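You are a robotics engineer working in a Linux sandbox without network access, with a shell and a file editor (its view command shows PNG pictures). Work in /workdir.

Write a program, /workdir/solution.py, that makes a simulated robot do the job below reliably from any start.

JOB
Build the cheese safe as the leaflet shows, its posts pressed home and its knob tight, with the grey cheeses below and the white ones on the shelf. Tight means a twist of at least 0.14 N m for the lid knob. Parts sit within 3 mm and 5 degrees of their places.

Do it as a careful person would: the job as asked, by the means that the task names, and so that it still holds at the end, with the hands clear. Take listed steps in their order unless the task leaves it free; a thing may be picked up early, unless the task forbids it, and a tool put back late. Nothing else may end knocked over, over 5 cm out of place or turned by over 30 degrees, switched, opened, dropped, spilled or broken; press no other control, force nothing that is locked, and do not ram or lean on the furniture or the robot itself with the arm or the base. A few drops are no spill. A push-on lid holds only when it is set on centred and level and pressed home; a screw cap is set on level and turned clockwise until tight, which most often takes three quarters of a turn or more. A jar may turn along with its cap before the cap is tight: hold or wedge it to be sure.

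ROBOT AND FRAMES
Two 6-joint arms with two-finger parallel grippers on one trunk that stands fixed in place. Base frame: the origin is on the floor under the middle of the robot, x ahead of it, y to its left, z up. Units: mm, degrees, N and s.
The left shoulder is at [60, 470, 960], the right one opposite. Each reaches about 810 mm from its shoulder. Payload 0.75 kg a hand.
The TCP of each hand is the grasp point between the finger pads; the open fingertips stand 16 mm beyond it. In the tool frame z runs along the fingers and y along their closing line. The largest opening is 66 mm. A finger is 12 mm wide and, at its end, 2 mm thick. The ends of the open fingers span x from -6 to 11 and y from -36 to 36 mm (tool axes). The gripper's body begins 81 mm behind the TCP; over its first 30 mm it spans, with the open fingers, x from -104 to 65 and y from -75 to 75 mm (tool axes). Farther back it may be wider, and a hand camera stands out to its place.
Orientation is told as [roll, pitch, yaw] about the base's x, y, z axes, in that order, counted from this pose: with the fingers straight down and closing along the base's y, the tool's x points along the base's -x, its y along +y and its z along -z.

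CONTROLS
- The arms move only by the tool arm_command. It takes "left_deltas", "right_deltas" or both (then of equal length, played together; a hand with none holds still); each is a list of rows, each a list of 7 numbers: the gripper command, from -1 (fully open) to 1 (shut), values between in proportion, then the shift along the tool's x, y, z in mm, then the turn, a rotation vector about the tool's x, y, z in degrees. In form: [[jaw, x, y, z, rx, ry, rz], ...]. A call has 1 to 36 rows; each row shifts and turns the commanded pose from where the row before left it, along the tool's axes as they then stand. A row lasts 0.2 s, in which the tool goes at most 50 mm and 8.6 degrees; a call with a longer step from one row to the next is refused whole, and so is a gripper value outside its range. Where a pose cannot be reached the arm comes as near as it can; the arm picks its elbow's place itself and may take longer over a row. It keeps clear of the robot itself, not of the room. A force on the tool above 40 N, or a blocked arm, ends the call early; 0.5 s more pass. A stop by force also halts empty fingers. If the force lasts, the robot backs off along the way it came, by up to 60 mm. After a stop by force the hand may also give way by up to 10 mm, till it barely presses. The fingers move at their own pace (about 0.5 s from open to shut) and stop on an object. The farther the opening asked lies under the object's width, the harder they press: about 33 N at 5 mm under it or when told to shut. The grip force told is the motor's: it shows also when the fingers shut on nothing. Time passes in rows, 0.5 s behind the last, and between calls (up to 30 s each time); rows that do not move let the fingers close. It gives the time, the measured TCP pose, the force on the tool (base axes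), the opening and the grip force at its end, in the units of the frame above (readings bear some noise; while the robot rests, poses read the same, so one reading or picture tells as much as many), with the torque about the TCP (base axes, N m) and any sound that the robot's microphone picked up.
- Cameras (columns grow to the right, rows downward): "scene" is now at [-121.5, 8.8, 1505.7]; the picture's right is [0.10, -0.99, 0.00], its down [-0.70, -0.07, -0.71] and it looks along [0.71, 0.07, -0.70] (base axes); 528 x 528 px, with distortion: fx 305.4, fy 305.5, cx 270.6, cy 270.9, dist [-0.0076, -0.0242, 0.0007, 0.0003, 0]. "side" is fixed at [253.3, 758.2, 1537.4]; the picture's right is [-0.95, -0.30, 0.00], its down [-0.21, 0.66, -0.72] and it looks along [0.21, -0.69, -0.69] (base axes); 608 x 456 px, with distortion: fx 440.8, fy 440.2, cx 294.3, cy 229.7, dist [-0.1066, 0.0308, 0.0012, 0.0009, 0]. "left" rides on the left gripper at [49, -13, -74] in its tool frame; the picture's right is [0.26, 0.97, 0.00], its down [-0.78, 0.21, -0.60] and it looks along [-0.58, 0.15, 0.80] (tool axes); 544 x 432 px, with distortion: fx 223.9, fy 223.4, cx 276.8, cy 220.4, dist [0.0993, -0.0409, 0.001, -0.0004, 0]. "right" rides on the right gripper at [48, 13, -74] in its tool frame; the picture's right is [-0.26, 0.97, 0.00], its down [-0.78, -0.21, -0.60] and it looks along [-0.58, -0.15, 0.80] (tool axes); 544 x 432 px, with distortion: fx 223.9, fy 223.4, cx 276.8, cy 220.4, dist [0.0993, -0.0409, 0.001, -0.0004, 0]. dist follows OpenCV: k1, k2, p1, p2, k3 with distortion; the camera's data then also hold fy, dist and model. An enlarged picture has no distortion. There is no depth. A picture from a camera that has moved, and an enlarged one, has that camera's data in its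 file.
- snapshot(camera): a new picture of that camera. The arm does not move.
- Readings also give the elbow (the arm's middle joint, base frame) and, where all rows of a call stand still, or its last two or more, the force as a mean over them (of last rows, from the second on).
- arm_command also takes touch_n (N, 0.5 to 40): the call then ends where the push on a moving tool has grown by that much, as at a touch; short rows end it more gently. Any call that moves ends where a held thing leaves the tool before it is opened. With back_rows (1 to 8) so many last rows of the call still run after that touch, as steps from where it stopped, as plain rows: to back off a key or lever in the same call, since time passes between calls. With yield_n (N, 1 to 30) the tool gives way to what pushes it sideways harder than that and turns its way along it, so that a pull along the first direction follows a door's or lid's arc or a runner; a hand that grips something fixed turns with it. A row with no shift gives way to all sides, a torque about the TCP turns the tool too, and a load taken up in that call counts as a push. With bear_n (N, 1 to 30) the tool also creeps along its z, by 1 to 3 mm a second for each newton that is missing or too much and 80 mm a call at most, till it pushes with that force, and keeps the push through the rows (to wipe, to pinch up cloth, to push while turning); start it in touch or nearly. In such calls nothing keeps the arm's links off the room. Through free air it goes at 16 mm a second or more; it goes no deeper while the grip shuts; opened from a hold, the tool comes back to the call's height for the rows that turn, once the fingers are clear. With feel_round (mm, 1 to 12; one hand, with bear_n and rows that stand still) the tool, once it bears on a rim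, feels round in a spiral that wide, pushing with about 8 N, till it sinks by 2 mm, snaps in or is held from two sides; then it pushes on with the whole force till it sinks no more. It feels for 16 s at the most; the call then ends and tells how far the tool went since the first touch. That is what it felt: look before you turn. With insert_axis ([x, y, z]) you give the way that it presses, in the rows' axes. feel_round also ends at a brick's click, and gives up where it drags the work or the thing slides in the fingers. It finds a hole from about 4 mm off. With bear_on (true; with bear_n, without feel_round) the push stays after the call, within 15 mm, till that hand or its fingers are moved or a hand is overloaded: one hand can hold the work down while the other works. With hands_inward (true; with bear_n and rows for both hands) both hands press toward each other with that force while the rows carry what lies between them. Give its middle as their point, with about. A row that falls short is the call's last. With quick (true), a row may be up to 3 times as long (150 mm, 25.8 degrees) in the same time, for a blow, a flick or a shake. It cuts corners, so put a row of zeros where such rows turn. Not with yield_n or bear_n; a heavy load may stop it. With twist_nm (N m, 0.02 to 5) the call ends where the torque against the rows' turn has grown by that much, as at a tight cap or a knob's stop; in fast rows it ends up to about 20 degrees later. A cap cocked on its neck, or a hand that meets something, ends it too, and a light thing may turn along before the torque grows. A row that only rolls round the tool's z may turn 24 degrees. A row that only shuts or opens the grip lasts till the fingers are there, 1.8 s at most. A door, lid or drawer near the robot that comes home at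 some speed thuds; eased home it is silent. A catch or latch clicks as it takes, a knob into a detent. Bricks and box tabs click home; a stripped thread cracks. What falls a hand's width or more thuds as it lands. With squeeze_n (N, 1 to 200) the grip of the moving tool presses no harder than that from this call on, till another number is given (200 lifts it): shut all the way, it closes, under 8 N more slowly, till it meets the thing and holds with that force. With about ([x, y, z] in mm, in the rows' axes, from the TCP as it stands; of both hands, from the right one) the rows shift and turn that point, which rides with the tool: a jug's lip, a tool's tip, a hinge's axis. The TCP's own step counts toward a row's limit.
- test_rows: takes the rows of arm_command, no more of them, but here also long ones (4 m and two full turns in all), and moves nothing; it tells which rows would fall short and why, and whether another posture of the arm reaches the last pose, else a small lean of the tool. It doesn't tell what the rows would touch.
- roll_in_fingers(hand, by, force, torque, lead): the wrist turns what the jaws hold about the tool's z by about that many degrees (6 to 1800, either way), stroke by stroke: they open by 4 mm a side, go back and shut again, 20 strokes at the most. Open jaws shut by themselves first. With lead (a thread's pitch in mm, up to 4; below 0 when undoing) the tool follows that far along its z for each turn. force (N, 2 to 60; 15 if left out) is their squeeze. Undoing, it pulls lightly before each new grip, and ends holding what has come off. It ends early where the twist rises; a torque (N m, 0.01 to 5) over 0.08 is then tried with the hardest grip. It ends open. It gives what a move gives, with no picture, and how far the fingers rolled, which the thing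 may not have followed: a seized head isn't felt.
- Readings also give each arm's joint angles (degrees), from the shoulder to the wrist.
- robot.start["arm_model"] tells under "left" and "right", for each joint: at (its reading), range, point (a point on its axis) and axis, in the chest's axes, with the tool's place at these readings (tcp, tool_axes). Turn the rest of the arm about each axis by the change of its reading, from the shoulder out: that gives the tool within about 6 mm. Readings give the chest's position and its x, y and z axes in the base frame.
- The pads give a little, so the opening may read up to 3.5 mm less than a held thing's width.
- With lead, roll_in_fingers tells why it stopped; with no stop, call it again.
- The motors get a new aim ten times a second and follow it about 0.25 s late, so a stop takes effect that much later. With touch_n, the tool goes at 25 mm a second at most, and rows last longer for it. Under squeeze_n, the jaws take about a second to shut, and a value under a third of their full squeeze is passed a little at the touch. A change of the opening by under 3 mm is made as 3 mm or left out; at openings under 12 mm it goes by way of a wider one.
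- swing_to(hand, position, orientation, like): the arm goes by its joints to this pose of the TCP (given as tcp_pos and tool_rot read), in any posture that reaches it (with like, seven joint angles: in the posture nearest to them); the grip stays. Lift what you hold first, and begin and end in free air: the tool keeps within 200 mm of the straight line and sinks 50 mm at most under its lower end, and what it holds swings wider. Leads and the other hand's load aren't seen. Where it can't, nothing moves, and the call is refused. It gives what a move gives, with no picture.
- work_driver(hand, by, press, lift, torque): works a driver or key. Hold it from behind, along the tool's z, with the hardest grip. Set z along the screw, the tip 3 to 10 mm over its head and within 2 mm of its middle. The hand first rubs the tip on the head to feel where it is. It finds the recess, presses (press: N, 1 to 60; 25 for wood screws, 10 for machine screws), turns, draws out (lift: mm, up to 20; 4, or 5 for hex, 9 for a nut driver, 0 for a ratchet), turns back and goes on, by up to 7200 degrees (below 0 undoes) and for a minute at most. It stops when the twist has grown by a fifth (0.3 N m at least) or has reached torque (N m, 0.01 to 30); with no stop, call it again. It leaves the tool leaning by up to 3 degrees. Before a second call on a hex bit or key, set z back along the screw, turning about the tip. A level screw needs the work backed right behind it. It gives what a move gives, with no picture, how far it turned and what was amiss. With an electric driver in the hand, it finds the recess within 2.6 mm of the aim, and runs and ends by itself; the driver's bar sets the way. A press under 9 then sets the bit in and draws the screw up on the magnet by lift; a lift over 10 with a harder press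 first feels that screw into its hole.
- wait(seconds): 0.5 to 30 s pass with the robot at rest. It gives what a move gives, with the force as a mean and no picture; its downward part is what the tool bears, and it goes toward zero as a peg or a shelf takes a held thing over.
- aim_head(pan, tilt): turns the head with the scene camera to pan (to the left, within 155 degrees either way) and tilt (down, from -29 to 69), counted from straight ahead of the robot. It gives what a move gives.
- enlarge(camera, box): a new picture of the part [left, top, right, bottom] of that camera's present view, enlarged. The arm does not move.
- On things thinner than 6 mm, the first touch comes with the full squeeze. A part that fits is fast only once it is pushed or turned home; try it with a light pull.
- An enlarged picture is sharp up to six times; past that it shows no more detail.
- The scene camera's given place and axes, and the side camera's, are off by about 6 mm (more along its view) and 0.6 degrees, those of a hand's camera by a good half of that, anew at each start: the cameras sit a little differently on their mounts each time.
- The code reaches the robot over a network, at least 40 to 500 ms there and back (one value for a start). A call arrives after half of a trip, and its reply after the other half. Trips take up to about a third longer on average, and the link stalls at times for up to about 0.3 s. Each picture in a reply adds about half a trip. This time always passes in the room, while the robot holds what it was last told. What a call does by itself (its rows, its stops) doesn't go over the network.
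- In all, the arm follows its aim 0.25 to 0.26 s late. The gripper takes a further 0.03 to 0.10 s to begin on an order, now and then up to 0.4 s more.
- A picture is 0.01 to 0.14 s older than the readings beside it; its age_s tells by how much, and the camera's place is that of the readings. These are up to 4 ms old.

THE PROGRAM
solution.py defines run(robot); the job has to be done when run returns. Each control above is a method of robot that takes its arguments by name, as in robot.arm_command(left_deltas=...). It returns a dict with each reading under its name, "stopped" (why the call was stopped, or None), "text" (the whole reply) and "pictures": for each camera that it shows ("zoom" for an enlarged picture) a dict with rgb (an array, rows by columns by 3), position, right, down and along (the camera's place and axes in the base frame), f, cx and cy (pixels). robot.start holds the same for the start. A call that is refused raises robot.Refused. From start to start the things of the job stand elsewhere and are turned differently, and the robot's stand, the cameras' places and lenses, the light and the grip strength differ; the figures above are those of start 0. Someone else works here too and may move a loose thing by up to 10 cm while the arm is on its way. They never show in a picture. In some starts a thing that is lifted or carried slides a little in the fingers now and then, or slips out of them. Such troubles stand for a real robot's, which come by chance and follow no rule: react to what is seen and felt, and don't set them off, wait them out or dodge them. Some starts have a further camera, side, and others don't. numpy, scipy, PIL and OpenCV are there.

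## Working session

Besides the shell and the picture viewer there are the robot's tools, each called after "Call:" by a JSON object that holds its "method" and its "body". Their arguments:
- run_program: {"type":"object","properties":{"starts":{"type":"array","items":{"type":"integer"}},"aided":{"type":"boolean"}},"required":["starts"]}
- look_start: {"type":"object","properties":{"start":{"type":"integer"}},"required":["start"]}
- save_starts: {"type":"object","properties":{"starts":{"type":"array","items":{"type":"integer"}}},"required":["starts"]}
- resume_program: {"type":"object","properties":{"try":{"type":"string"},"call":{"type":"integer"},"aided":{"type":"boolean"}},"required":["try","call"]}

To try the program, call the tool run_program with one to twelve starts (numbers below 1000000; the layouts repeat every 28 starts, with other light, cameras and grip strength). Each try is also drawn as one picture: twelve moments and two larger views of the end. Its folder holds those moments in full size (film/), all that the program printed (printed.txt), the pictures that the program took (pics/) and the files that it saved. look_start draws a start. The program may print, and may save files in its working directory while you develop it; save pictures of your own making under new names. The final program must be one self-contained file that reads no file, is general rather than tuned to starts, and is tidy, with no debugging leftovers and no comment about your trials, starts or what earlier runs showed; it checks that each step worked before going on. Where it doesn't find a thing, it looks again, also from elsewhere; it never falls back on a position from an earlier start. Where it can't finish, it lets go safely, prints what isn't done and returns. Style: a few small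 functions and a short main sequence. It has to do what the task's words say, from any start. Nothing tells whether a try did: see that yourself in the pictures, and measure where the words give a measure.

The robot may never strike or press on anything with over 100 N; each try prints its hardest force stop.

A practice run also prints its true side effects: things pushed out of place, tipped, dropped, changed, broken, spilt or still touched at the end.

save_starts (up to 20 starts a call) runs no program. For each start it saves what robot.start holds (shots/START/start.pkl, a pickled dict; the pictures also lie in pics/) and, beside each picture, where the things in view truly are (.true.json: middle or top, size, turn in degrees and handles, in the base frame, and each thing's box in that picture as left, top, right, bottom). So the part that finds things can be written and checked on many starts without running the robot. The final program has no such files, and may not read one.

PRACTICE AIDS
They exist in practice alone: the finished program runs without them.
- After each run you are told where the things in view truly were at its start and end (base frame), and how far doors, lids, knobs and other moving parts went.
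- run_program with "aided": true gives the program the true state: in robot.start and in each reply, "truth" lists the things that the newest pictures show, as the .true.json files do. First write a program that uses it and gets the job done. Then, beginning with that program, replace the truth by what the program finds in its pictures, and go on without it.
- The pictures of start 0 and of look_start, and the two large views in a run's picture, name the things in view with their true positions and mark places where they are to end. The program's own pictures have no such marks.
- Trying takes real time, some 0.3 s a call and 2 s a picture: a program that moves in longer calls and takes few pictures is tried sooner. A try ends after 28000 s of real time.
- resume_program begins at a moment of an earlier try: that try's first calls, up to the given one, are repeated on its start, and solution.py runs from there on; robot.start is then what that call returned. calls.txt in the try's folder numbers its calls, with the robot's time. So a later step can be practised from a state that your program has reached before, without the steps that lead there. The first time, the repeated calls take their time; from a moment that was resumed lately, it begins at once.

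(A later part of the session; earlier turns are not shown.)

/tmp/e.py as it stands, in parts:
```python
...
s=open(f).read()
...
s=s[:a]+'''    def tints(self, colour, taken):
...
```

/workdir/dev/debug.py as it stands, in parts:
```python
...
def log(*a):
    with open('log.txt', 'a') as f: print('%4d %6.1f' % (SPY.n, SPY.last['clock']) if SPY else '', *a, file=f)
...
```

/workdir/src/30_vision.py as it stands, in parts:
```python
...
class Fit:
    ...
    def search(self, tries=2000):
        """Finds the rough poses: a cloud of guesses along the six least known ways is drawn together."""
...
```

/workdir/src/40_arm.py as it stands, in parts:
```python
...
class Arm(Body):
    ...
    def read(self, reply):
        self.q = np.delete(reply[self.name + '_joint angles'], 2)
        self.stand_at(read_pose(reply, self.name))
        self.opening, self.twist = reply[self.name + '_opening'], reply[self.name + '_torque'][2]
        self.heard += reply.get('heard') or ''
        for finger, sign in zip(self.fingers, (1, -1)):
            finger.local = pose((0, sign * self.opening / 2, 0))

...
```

View /tmp/m.png

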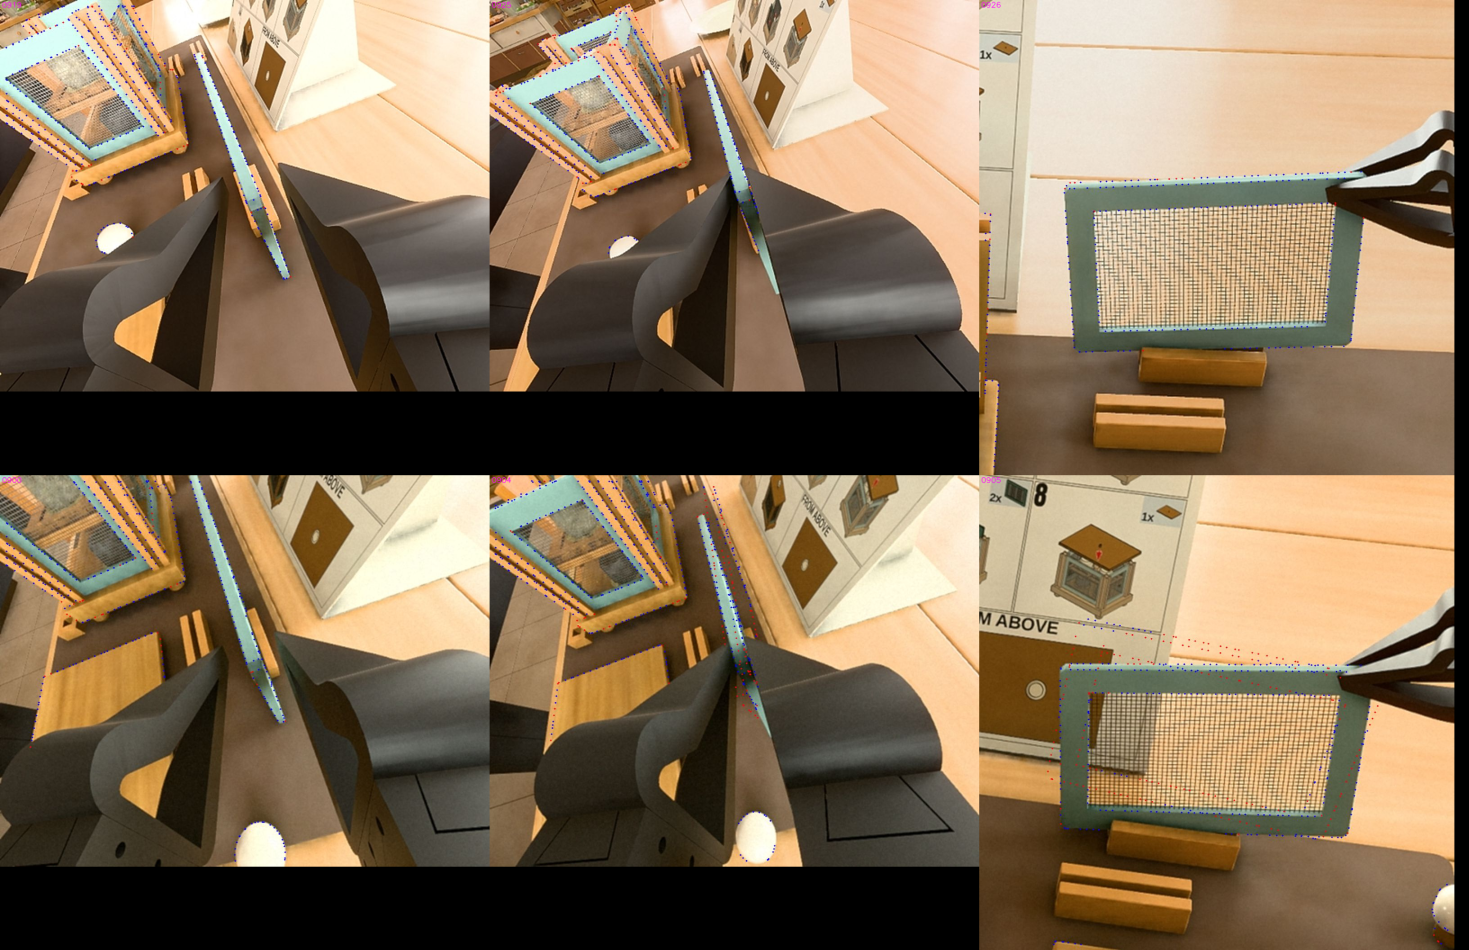

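```bash
cd /workdir; cat > dev/lp.py <<'EOF'
import re,sys,glob
for f in sorted(glob.glob(f'/workdir/runs/{sys.argv[1]}_start*/log.txt')):
    L=open(f).read().split('\n'); on=False; out=''
    for l in L:
        l=re.sub(' +',' ',l)
        if 'PLAN' in l or 'STEP' in l:
            if on: print(out)
            on='PLAN '+sys.argv[2] in l; stage=0
            if on:
                m=re.search(r'(left|right) (\w+) cost \S+ grip \[(.*?)\] tilt (\d+) roll (\d+) head (\S+) (\S+) .*slide (\d+)',l)
                out='%s %s %s%s g%.0f t%s r%s h%s s%s:'%(f.split('_start')[1][:-8],l.split()[0],m[1][0],'>'*(m[2]!='final'),float(m[3].split()[1]),m[4],m[5],m[6],m[8])
        elif on:
            if '> put_in' in l: stage=1; out+=' PUT'
            if stage==0 and "'push'" in l and 'move' in l:
                e=re.search(r'err \[(.*?)\]',l)[1].split(); out+=' z%.0f/op%s'%(float(e[2]),re.search(r'op (\S+)',l)[1])
            if stage==0 and ' fit' in l and "', '" in l:
                m=re.search(r'\| \w+ ?\w? ?\((\S+),(\S+)\)',l); out+=' [%s %s]'%(re.search(r':\d+/(\S+)',l)[1],m[2] if m else 0)
            if 'REL' in l and 'RELAY' not in l:
                v=[float(x) for x in re.search(r'\[(.*)\]',l)[1].split()]; out+=' %s(%.1f,%.1f,%.0f;%.1f)'%(l.split()[3][0],*v[:3],v[3])
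            if 'TROUBLE' in l: out+=' !'+l.split('TROUBLE')[1].split('@')[0][-16:]
            if 'LEFT' in l: out+=' LEFT '+l.split()[-1]
    if on: print(out)
EOF
python3 dev/lp.py 024 long | cut -c1-330
```

```text
57 758 l g58 t60 r180 h-78 s20: !ot where it was 
57 779 l g55 t60 r0 h-78 s20: !ot where it was 
57 796 l g33 t60 r180 h-82 s20: z-4/op5.9 [0.70 6.8] [0.76 9.4] [0.94 6.7] PUT N(6.5,4.5,139;3.0) N(1.3,-0.5,134;0.0) T(0.6,-0.2,124;0.1) T(0.2,0.1,113;0.3) T(-0.1,1.1,81;0.8) T(0.3,-0.2,37;-0.4) T(0.4,-0.0,12;0.4) LEFT True
57 868 r g-58 t60 r180 h78 s20: !ot where it was 
57 892 r g-83 t60 r180 h81 s30: z0/op7.5 [0.37 3.0] [0.93 10.6] PUT !he measured one  PUT !he measured one  PUT N(9.3,9.2,32;5.8) ! in the fingers  PUT N(-18.7,-9.2,22;-1.1) ! in the fingers  PUT ! in the fingers 
57 951 r g-83 t70 r180 h87 s30: z-0/op5.3 [0.93 0.2] PUT N(1.2,-0.9,134;-0.2) T(0.7,-0.5,122;-0.3) T(0.6,-0.7,110;0.1) T(0.3,-0.8,76;-0.2) T(-0.0,-0.9,37;0.0) T(0.1,-0.7,27;0.1) LEFT True
59 805 l g83 t70 r180 h-82 s30: z-4/op6.1 [0.90 6.8] PUT N(11.0,-0.7,137;1.3) N(0.4,-0.9,134;0.2) T(0.1,0.1,120;0.5) T(0.2,-0.4,106;0.6) T(0.3,0.4,77;0.9) T(0.1,0.8,38;0.3) T(0.3,-0.3,28;0.3) LEFT True
59 880 r g-58 t60 r180 h82 s20: z-12/op6.1 z7/op5.4 [0.92 3.7] PUT N(-0.8,0.4,134;-0.1) T(-0.8,1.1,126;0.7) F(0.2,2.3,116;7.7) N(21.3,-4.5,142;-1.1) N(-1.1,0.3,134;-0.1) T(0.1,0.0,125;0.1) T(0.4,0.8,111;-0.4) T(1.0,-0.2,82;-1.0) T(0.1,0.1,41;-0.3) T(0.3,-0.9,11;-0.4) LEFT True
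61 771 r g-82 t80 r180 h81 s30: z-3/op6.1 [0.96 7.7] PUT N(11.0,-28.2,126;-13.1) N(0.2,0.0,134;-0.1) T(0.6,-0.1,123;0.2) T(-0.1,-0.3,107;0.0) T(-0.4,-0.3,82;0.1) T(-0.7,-0.3,40;-0.3) LEFT True
61 848 l g7 t50 r180 h-79 s0: !ot where it was 
61 869 l g8 t60 r180 h-82 s10: z-13/op7.4 z-10/op7.0 z18/op5.2 [0.94 0.2] PUT N(-0.1,0.6,133;0.1) T(0.0,0.5,122;0.1) T(-0.2,1.3,108;0.2) T(-0.0,1.0,80;-0.1) T(0.3,1.4,39;0.3) T(-0.2,1.0,9;-0.0) LEFT True
62 859 r g-83 t70 r180 h82 s30: z-5/op5.7 [0.98 3.1] PUT N(-0.1,-10.9,134;-5.0) N(-0.1,-1.2,134;0.1) T(-1.0,-0.5,125;0.0) T(-0.3,-0.3,112;0.0) T(0.1,-0.8,80;0.0) T(0.8,-0.2,42;0.2) T(0.8,-0.1,29;0.2) LEFT True
62 940 l g58 t60 r180 h-82 s20: z-2/op5.3 [0.94 1.5] PUT N(1.3,0.1,134;0.3) T(0.5,0.1,120;0.2) T(0.1,-0.4,109;0.4) T(0.3,0.1,79;0.3) T(0.0,-0.2,39;0.2) T(0.4,-0.7,18;0.1) LEFT True
66 707 l g83 t70 r180 h-79 s30: z-5/op7.2 [0.93 10.6] PUT N(-12.2,50.8,131;14.4) N(17.7,-0.1,127;8.6) N(0.9,0.7,136;-0.0) T(1.1,0.7,123;0.3) T(0.9,-0.3,112;-0.1) T(1.2,0.3,80;0.0) T(-0.7,-2.3,42;-1.3) LEFT True
66 783 r g-7 t50 r180 h82 s0: z-3/op5.4 [0.95 0.4] PUT N(0.8,-0.8,135;0.1) T(-0.3,-0.4,123;0.4) T(0.7,-0.2,108;0.3) T(0.1,-0.1,78;0.2) T(0.8,-0.4,40;0.1) T(5.7,-0.8,-0;-0.0) LEFT True
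74 815 l g8 t60 r180 h-81 s10: z5/op4.9 [0.92 1.4] PUT N(-1.8,-0.3,130;0.1) T(-0.6,1.0,115;0.5) T(-0.6,0.6,112;0.3) T(-0.5,0.8,76;0.3) T(-0.4,0.3,39;-0.1) T(-0.7,0.6,10;-0.0) LEFT True
74 908 r g-83 t70 r180 h79 s30: z-15/op7.2 z-12/op7.2 z-2/op6.8 [0.95 10.9] PUT !he measured one  PUT !he measured one  PUT ! in the fingers  PUT ! in the fingers  PUT ! in the fingers  !here to be seen  !here to be seen  !here to be seen  !is out of reach  !here to be seen 
75 896 l g58 t60 r180 h-78 s20: !ot where it was 
75 916 l g33 t60 r180 h-81 s20: z-9/op6.2 z5/op5.3 [0.92 2.8] PUT N(-0.1,-1.1,136;0.1) T(0.1,-0.4,122;0.2) T(0.1,-0.7,109;0.1) T(0.0,-0.6,80;0.3) T(-0.0,-0.7,40;0.1) T(-0.6,-0.8,21;0.0) LEFT True
75 980 r g-58 t60 r180 h78 s20: !ot where it was 
75 1002 r g-83 t70 r180 h82 s30: z-30/op6.6 z15/op5.5 [0.94 3.9] PUT N(1.1,-0.0,136;0.1) T(-0.2,0.2,123;-0.2) T(-0.0,-0.0,108;-0.4) T(-0.3,-0.7,77;-0.5) T(0.1,-0.6,39;-0.3) T(0.1,-0.8,28;-0.2) LEFT True
76 674 l g83 t70 r180 h-82 s30: z-2/op6.0 [0.92 5.0] PUT N(1.2,0.2,134;0.0) T(1.2,-0.3,124;-0.2) T(0.5,-0.3,111;-0.0) T(0.7,-0.4,83;0.2) T(-0.5,0.6,41;0.6) T(-2.8,-0.7,32;0.1) LEFT True
76 733 r g-7 t50 r180 h82 s0: z-0/op5.5 [0.96 0.7] PUT N(0.1,0.1,134;0.1) T(0.5,-0.6,121;-0.3) T(0.8,-0.3,107;0.2) T(0.2,-0.2,79;-0.0) T(0.9,-0.7,42;-0.1) T(1.0,0.2,0;0.2) LEFT True
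78 908 r g-58 t70 r180 h82 s30: z2/op5.6 [0.95 0.1] PUT N(-1.0,0.4,138;-0.1) T(-0.1,1.7,125;1.9) F(1.1,1.6,121;4.1) N(17.7,-2.2,140;-1.5) ! in the fingers  PUT ! in the fingers  PUT ! in the fingers  PUT ! in the fingers  PUT ! in the fingers  !is out of reach  !is out of reach  !is out of reach  !is out of reach  !is out of rea
82 739 l g83 t70 r180 h-82 s30: z2/op5.3 [0.94 5.6] PUT N(1.2,-0.5,137;0.1) T(2.9,-0.9,126;-0.5) F(5.8,-16.4,120;-8.0) ! in the fingers  PUT ! in the fingers  PUT ! in the fingers  PUT ! in the fingers  PUT ! in the fingers  !is out of reach  !is out of reach  !is out of reach  !is out of reach  !is out of reach 
```

View /workdir/runs/024_start66/film.png

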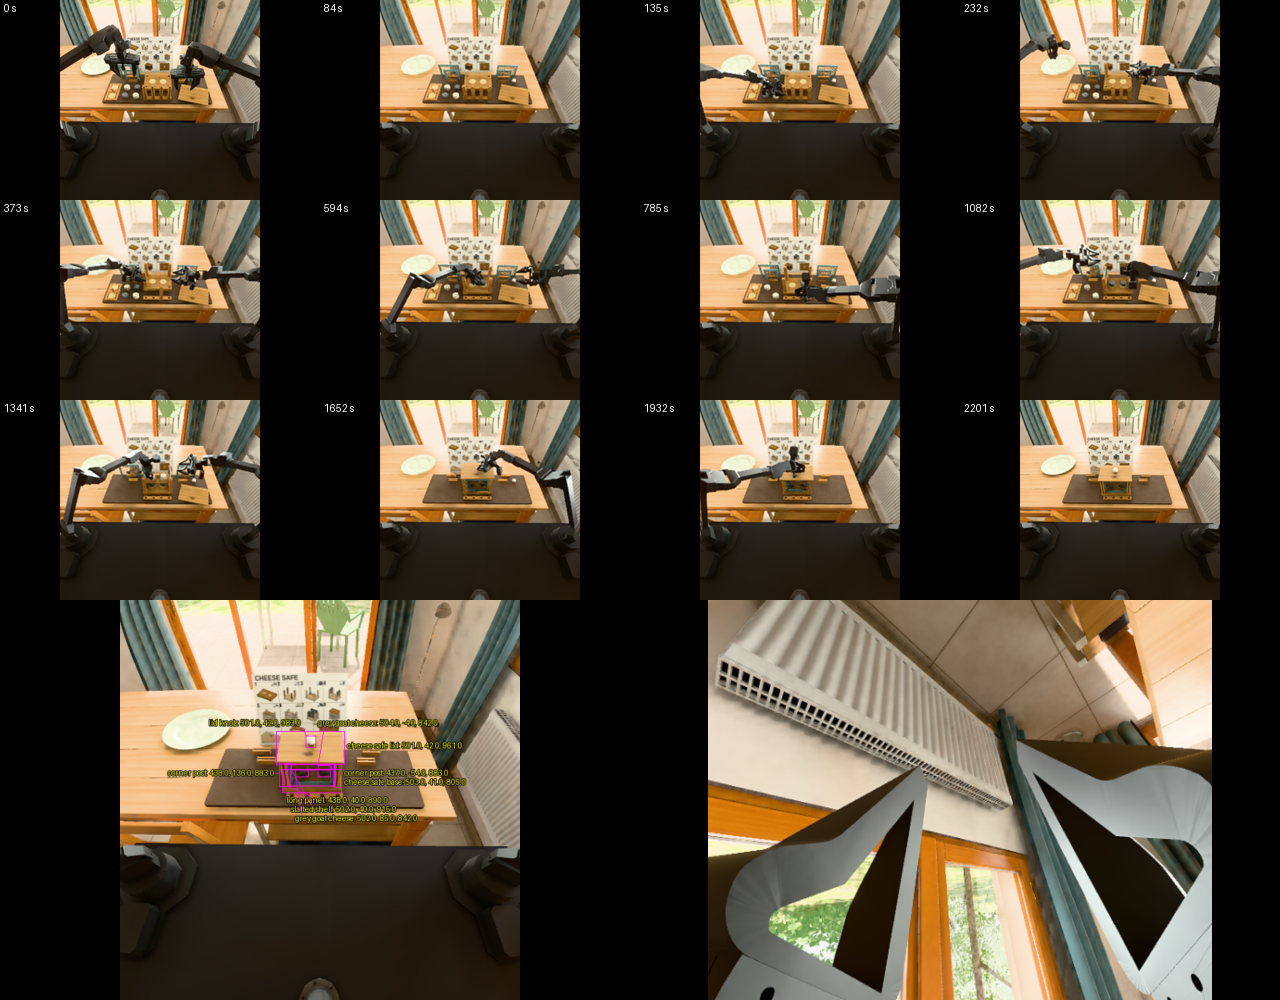

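```bash
cd /workdir; wc -l src/*.py; cat src/00_head.py src/10_geometry.py src/20_shapes.py
```

```text
   18 src/00_head.py
  200 src/10_geometry.py
   89 src/20_shapes.py
  260 src/30_vision.py
  216 src/40_arm.py
  105 src/50_plan.py
  159 src/60_bench.py
  175 src/65_survey.py
  139 src/70_kinds.py
  324 src/80_skills.py
   55 src/90_main.py
 1740 total
"""Builds the cheese safe: posts, grey cheeses, end panels, shelf, white cheeses, long panels, lid, knob.

Every part is a known shape. The shapes are fitted to the edges in the cameras' pictures, which gives the
parts' poses and the hands' true poses. Grips and ways are chosen by reach and clearance, and the joints'
sag and friction are learnt as the arms move. Units: mm, degrees, N.
"""
from contextlib import suppress
from itertools import product

import cv2
import numpy as np
from scipy.spatial import ConvexHull
from scipy.spatial.transform import Rotation


class Trouble(Exception):
    """A step did not work."""

# ---------------------------------------------------------------- geometry

def unit(v):
    return v / np.maximum(np.linalg.norm(v, axis=-1, keepdims=True), 1e-9)


def pose(at=(0, 0, 0), turn=(0, 0, 0)):
    """A 4 x 4 pose from a place and a rotation matrix or a rotation vector in degrees."""
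    T = np.eye(4)
    T[:3, :3] = turn if np.ndim(turn) == 2 else cv2.Rodrigues(np.radians(turn))[0]
    T[:3, 3] = at
    return T


def spin(yaw, at=(0, 0, 0)):
    return pose(at, (0, 0, yaw))


def inverse(T):
    return pose(-T[:3, :3].T @ T[:3, 3], T[:3, :3].T)


def step_of(T):
    """The shift and the rotation vector (degrees) of a pose."""
    return np.r_[T[:3, 3], Rotation.from_matrix(T[:3, :3]).as_rotvec(degrees=True)]


def carry(T, points):
    return np.asarray(points, float) @ T[:3, :3].T + T[:3, 3]


def yaw_of(T):
    return np.degrees(np.arctan2(T[1, 0], T[0, 0]))


def lean_of(T):
    return np.degrees(np.arccos(np.clip(T[2, 2], -1, 1)))


def wrap(angle, period=360):
    return (angle + period / 2) % period - period / 2


def box(xs, ys, zs):
    return np.array(list(product(xs, ys, zs)), float)


def ring(radius, z, x=0, y=0, count=48):
    a = np.linspace(0, 2 * np.pi, count, endpoint=False)
    return np.c_[x + radius * np.cos(a), y + radius * np.sin(a), np.full(count, float(z))]


def lathe(*profile):
    return np.vstack([ring(radius, z) for radius, z in profile])


def rounded(xs, ys, zs, radius):
    ball = unit(box(*[(-1, -.4, 0, .4, 1)] * 3))
    ball = ball[np.abs(box(*[(-1, -.4, 0, .4, 1)] * 3)).max(1) == 1]
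    core = box(*[(lo + radius, hi - radius) for lo, hi in (xs, ys, zs)])
    return (core[:, None] + radius * ball).reshape(-1, 3)


def taper(one, two):
    """The corners of a block between two rectangles, each given by its ranges in x and y and its z."""
    return np.stack([box(xs, ys, [z]) for xs, ys, z in (one, two)], 1).reshape(8, 3)


def skin(corners, gap=11):
    """Points spread over the faces of a block with eight corners."""
    corners = corners.reshape(2, 2, 2, 3)
    counts = [int(np.linalg.norm(np.diff(corners, axis=k), axis=-1).max() / gap) + 2 for k in range(3)]
    share = box(*[np.linspace(0, 1, count) for count in counts])
    share = share[(share % 1 == 0).any(1)]
    return np.einsum('ni,nj,nk,ijkd->nd', *np.stack([1 - share.T, share.T], 2), corners)


def strew(a, b, gap):
    """Points along the segments a-b, with the segments' directions."""
    count = np.ceil(np.linalg.norm(b - a, axis=1) / gap).astype(int)
    which = np.repeat(np.arange(len(a)), count)
    share = (np.arange(len(which)) - np.repeat(np.cumsum(count) - count, count) + .5) / count[which]
    return a[which] + share[:, None] * (b - a)[which], unit(b - a)[which], which


class Block:
    """A convex piece of a thing."""

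    def __init__(self, points):
        self.hull = ConvexHull(points)
        self.points = points[self.hull.vertices]
        self.planes = np.unique(self.hull.equations.round(4), axis=0)
        if len(self.planes) > 40:
            normals = unit(box(*[(-1, 0, 1)] * 3))
            normals = np.vstack([normals[normals.any(1)], ring(1, 0, count=24)])
            self.planes = np.c_[normals, -(self.points @ normals.T).max(0)]
        self.middle = (self.points.min(0) + self.points.max(0)) / 2
        self.radius = np.linalg.norm(self.points - self.middle, axis=1).max()

    def gap(self, points):
        return (points @ self.planes[:, :3].T + self.planes[:, 3]).max(-1)

    def hides(self, eye, points, slack=.15):
        """Which points the block hides from the eye."""
        rays = points - eye
        near = np.linalg.norm(np.cross(unit(rays), self.middle - eye), axis=1) < self.radius
        rate = rays[near] @ self.planes[:, :3].T
        cut = -(self.planes[:, :3] @ eye + self.planes[:, 3] + slack) / np.where(rate == 0, 1e-9, rate)
        enter = np.where(rate < 0, cut, 0).max(1, initial=0)
        near[near] = enter < np.where(rate >= 0, cut, 1).min(1, initial=1)
        return near

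    def creases(self):
        """Points on the sharp edges, their directions and the normals of the two faces."""
        hull = self.hull
        face, corner = np.nonzero(hull.neighbors > np.arange(len(hull.neighbors))[:, None])
        one, two = hull.equations[face, :3], hull.equations[hull.neighbors[face, corner], :3]
        sharp = (one * two).sum(1) < .85
        ends = [hull.points[hull.simplices[face, (corner + k) % 3]][sharp] for k in (1, 2)]
        points, ways, which = strew(*ends, .7)
        return points, ways, one[sharp][which], two[sharp][which]


class Shape:
    """Sharp blocks show their edges, soft ones their outline, plain ones only hide things.

    The solids (ranges in x, y and z, and a radius for the upright edges) are the room that it takes.
    """

    def __init__(self, sharp=(), soft=(), plain=(), drawn=(), solids=()):
        sharp, self.soft, plain = ([Block(b) for b in kind] for kind in (sharp, soft, plain))
        self.shown, self.blocks, self.solids = sharp + self.soft, sharp + self.soft + plain, solids
        self.points = np.vstack([block.points for block in self.blocks])
        self.bounds = box(*zip(self.points.min(0), self.points.max(0)))
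        self.middle = self.bounds.mean(0)
        lines = [strew(loop, np.roll(loop, -1, 0), .7)[:2] for loop in drawn]
        for block in sharp:
            points, ways, one, two = block.creases()
            shut = [self.gap(points + .3 * side) < 0 for side in (one - two, two - one, one + two)]
            real = (shut[0] == shut[1]) & ~shut[2]
            lines.append((points[real], ways[real]))
        self.edges = [np.vstack([line[k] for line in lines] + [np.zeros((0, 3))]) for k in (0, 1)]

    def skins(self):
        """Points spread over each solid."""
        for *ranges, radius in self.solids:
            points = skin(box(*ranges), 14)
            yield np.c_[unit(points[:, :2]) * radius, points[:, 2]] if radius else points

    def gap(self, points):
        return np.min([block.gap(points) for block in self.blocks], axis=0)

    def lines(self, eye):
        """The points and directions of the lines that an eye there sees."""
        seen = ~np.any([b.hides(eye, self.edges[0]) for b in self.blocks], axis=0)
        found = [[part[seen] for part in self.edges]]
        for block in self.soft:
            rays, ahead = block.points - eye, unit(block.middle - eye)
            if (rays @ ahead).min() > 1:
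                flat = (rays / (rays @ ahead)[:, None]) @ np.linalg.svd(ahead[None])[2][1:].T
                loop = block.points[ConvexHull(flat).vertices]
                points, ways, _ = strew(loop, np.roll(loop, -1, 0), .7)
                others = [b for b in self.blocks if b is not block]
                seen = ~np.any([b.hides(eye, points, -.3) for b in others] + [np.zeros(len(points))], axis=0)
                found.append((points[seen], ways[seen]))
        return [np.vstack([line[k] for line in found]) for k in (0, 1)]


class Body:
    """A thing or a frame whose pose counts from its parent's."""

    def __init__(self, name, shape=None, local=np.eye(4), parent=None):
        self.name, self.shape, self.local, self.parent = name, shape, local, parent

    @property
    def pose(self):
        return self.local if self.parent is None else self.parent.pose @ self.local

    @property
    def at(self):
        return self.pose[:3, 3]

    @property
    def centre(self):
        return carry(self.pose, self.shape.middle)

    def line(self):
        """The body and all that it rides on."""
        return [self] + (self.parent.line() if self.parent else [])

    def put(self, T, parent):
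        self.local, self.parent = inverse(parent.pose) @ T, parent

    def rates(self):
        """Its shift and turn, in its own axes, for a step in each of its six unknowns."""
        return np.eye(6)

    def nudge(self, step):
        self.local = self.local @ pose(step[:3], step[3:])

# ---------------------------------------------------------------- the kit and the gripper

POST_HIGH, TENON, HIGH, POST_X, POST_Y, DISC_Y = 130, 16, 128, 65, 95, 45
BASE_HIGH, LEDGE_HIGH, SHELF_THICK, LID_UNDER, LID_TOP, STUD = 42, 68.6, 4.6, 8, 16.6, 10
CORNERS = box((POST_X, -POST_X), (POST_Y, -POST_Y), [0])
STAND, ROW = ((-16, 16), (-110, 110), (0, TENON)), (-90, -30, 30, 90)
STUD_BLOCK = lathe((3.5, LID_TOP), (3.5, 26))


def base_shape():
    holes = [corner + 7.3 * np.array([[1, 1, 0], [-1, 1, 0], [-1, -1, 0], [1, -1, 0]]) for corner in CORNERS]
    return Shape(soft=[rounded((-85, 85), (-115, 115), (-25, 0), 3)],
                 drawn=holes + [ring(28, 0, y=y) for y in (-DISC_Y, DISC_Y)],
                 solids=[((-85, 85), (-115, 115), (-BASE_HIGH, 0), 0)])


def post_blocks():
    horn = np.vstack([box((3.5, 12), (3.5, 12), (0, POST_HIGH - 6)), box((6, 12), (6, 12), [POST_HIGH])])
    return [carry(spin(yaw), horn) for yaw in (0, 90, 180, 270)] + [box((-6, 6), (-6, 6), (0, POST_HIGH - .2))]


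def post_shape():
    tenon = (-7, 7), (-7, 7), (-TENON, 0)
    return Shape(sharp=post_blocks() + [box(*tenon)], solids=[((-12, 12), (-12, 12), (0, POST_HIGH), 0), (*tenon, 0)])


def row_shape():
    return Shape(sharp=[block + (0, y, TENON) for block, y in product(post_blocks(), ROW)] + [box(*STAND)],
                 solids=[(*STAND[:2], (0, TENON + POST_HIGH), 0)])


def panel_shape(half, *ledges):
    inner = half - 17
    stile = np.vstack([box((-3, 3), (inner, half - 3), (0, HIGH)), box((-3, 3), (inner, half), (3, HIGH - 3))])
    rails = [box((-3, 3), (-inner, inner), zs) for zs in ((0, 17), (HIGH - 17, HIGH))]
    return Shape(sharp=[stile, stile * (1, -1, 1)] + rails + [box(*ledge) for ledge in ledges],
                 plain=[box((-.3, .3), (-inner, inner), (17, HIGH - 17))],
                 solids=[(*ranges, 0) for ranges in (((-3, 3), (-half, half), (0, HIGH)), *ledges)])


def shelf_shape():
    slats = [box((-90.5, 90.5), (y - 8.2, y + 8.2), (0, 4)) for y in range(-42, 43, 21)]
    battens = [box((x - 6, x + 6), (-50.5, 50.5), (4, 7)) for x in (-84, 0, 84)]
    return Shape(sharp=slats + battens, soft=[lathe((6, 7), (6, 23)), lathe((6, 22), (9, 26), (9, 38), (6, 42))],
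                 plain=[lathe((28, 4), (28, SHELF_THICK)) + (x, 0, 0) for x in (-DISC_Y, DISC_Y)],
                 drawn=[ring(28, SHELF_THICK, x=x) for x in (-DISC_Y, DISC_Y)],
                 solids=[((-90.5, 90.5), (-50.5, 50.5), (0, 6), 0), ((-9, 9), (-9, 9), (0, 42), 9)])


def lid_shape():
    return Shape(soft=[rounded((-85, 85), (-115, 115), (LID_UNDER, LID_TOP), 1.6), STUD_BLOCK],
                 solids=[((-85, 85), (-115, 115), (LID_UNDER, LID_TOP - 3), 0)])


def round_shape(*profiles, drawn=()):
    radius, high = np.vstack(profiles).max(0)
    return Shape(soft=[lathe(*profile) for profile in profiles], drawn=drawn,
                 solids=[((-radius, radius), (-radius, radius), (0, high), radius)])


def holder_shape(*ranges):
    return Shape(plain=[box(*ranges)], solids=[(*ranges, 0)])


CHEESE = round_shape([(20.3, 0), (23, 3), (24.5, 12), (24.5, 20), (23, 29), (20.3, 32)])
SHAPES = {
    'base': base_shape(), 'post': post_shape(), 'row of posts': row_shape(), 'shelf': shelf_shape(), 'lid': lid_shape(),
    'end panel': panel_shape(58, ((-12.5, -3), (-45, 45), (LEDGE_HIGH - 8, LEDGE_HIGH))), 'long panel': panel_shape(88),
    'grey cheese': CHEESE, 'white cheese': CHEESE,
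    'knob': round_shape([(10, 0), (10, 11)], [(12.3, 14.3), (17, 19.7), (17, 29.7), (12, 36)]),
    'stud': Shape(soft=[STUD_BLOCK]), 'rack': holder_shape((-11, 11), (-40, 40), (0, 21)), 'stand': holder_shape(*STAND),
    'table': holder_shape((300, 1200), (-1000, 1000), (-60, 0))}

WIDEST, TIP = 66, 15.7
FINGER = [taper(((-2, 8.1), (0, 1.5), TIP), ((-20.4, 18), (5.25, 23.9), -35)),
          taper(((-20.4, 18), (5.25, 23.9), -35), ((-28, 30), (6, 29), -56)), box((-26, 28), (6, 24), (-81, -56))]
PALM = [box((-28, 28), (-75, 75), (-104, -80)), box((-58, 28), (-21, 21), (-136, -104)),
        taper(((-104, -60), (-31, 31), -96), ((-100, -56), (-31, 31), -132))]
GRIPPER = Shape(plain=PALM + [lathe((36, -220), (36, -136))],
                solids=[((-104, 66), (-35, 35), (-220, -72), 0), ((-30, 30), (-75, 75), (-104, TIP), 0)])
LIMB = Shape(plain=[lathe((40, 0), (40, 300))], solids=[((-40, 40), (-40, 40), (0, 300), 40)])
FINGER_SKIN = np.vstack([skin(block, 10) for block in FINGER])
PALM_SKIN = np.vstack([skin(block, 14) for block in PALM + [box((44, 66), (-23, 23), (-95, -72))]])


def finger_shape(side):
    blocks = [block * (1, side, 1) for block in FINGER]
    return Shape(soft=blocks[:1], plain=blocks[1:])
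```

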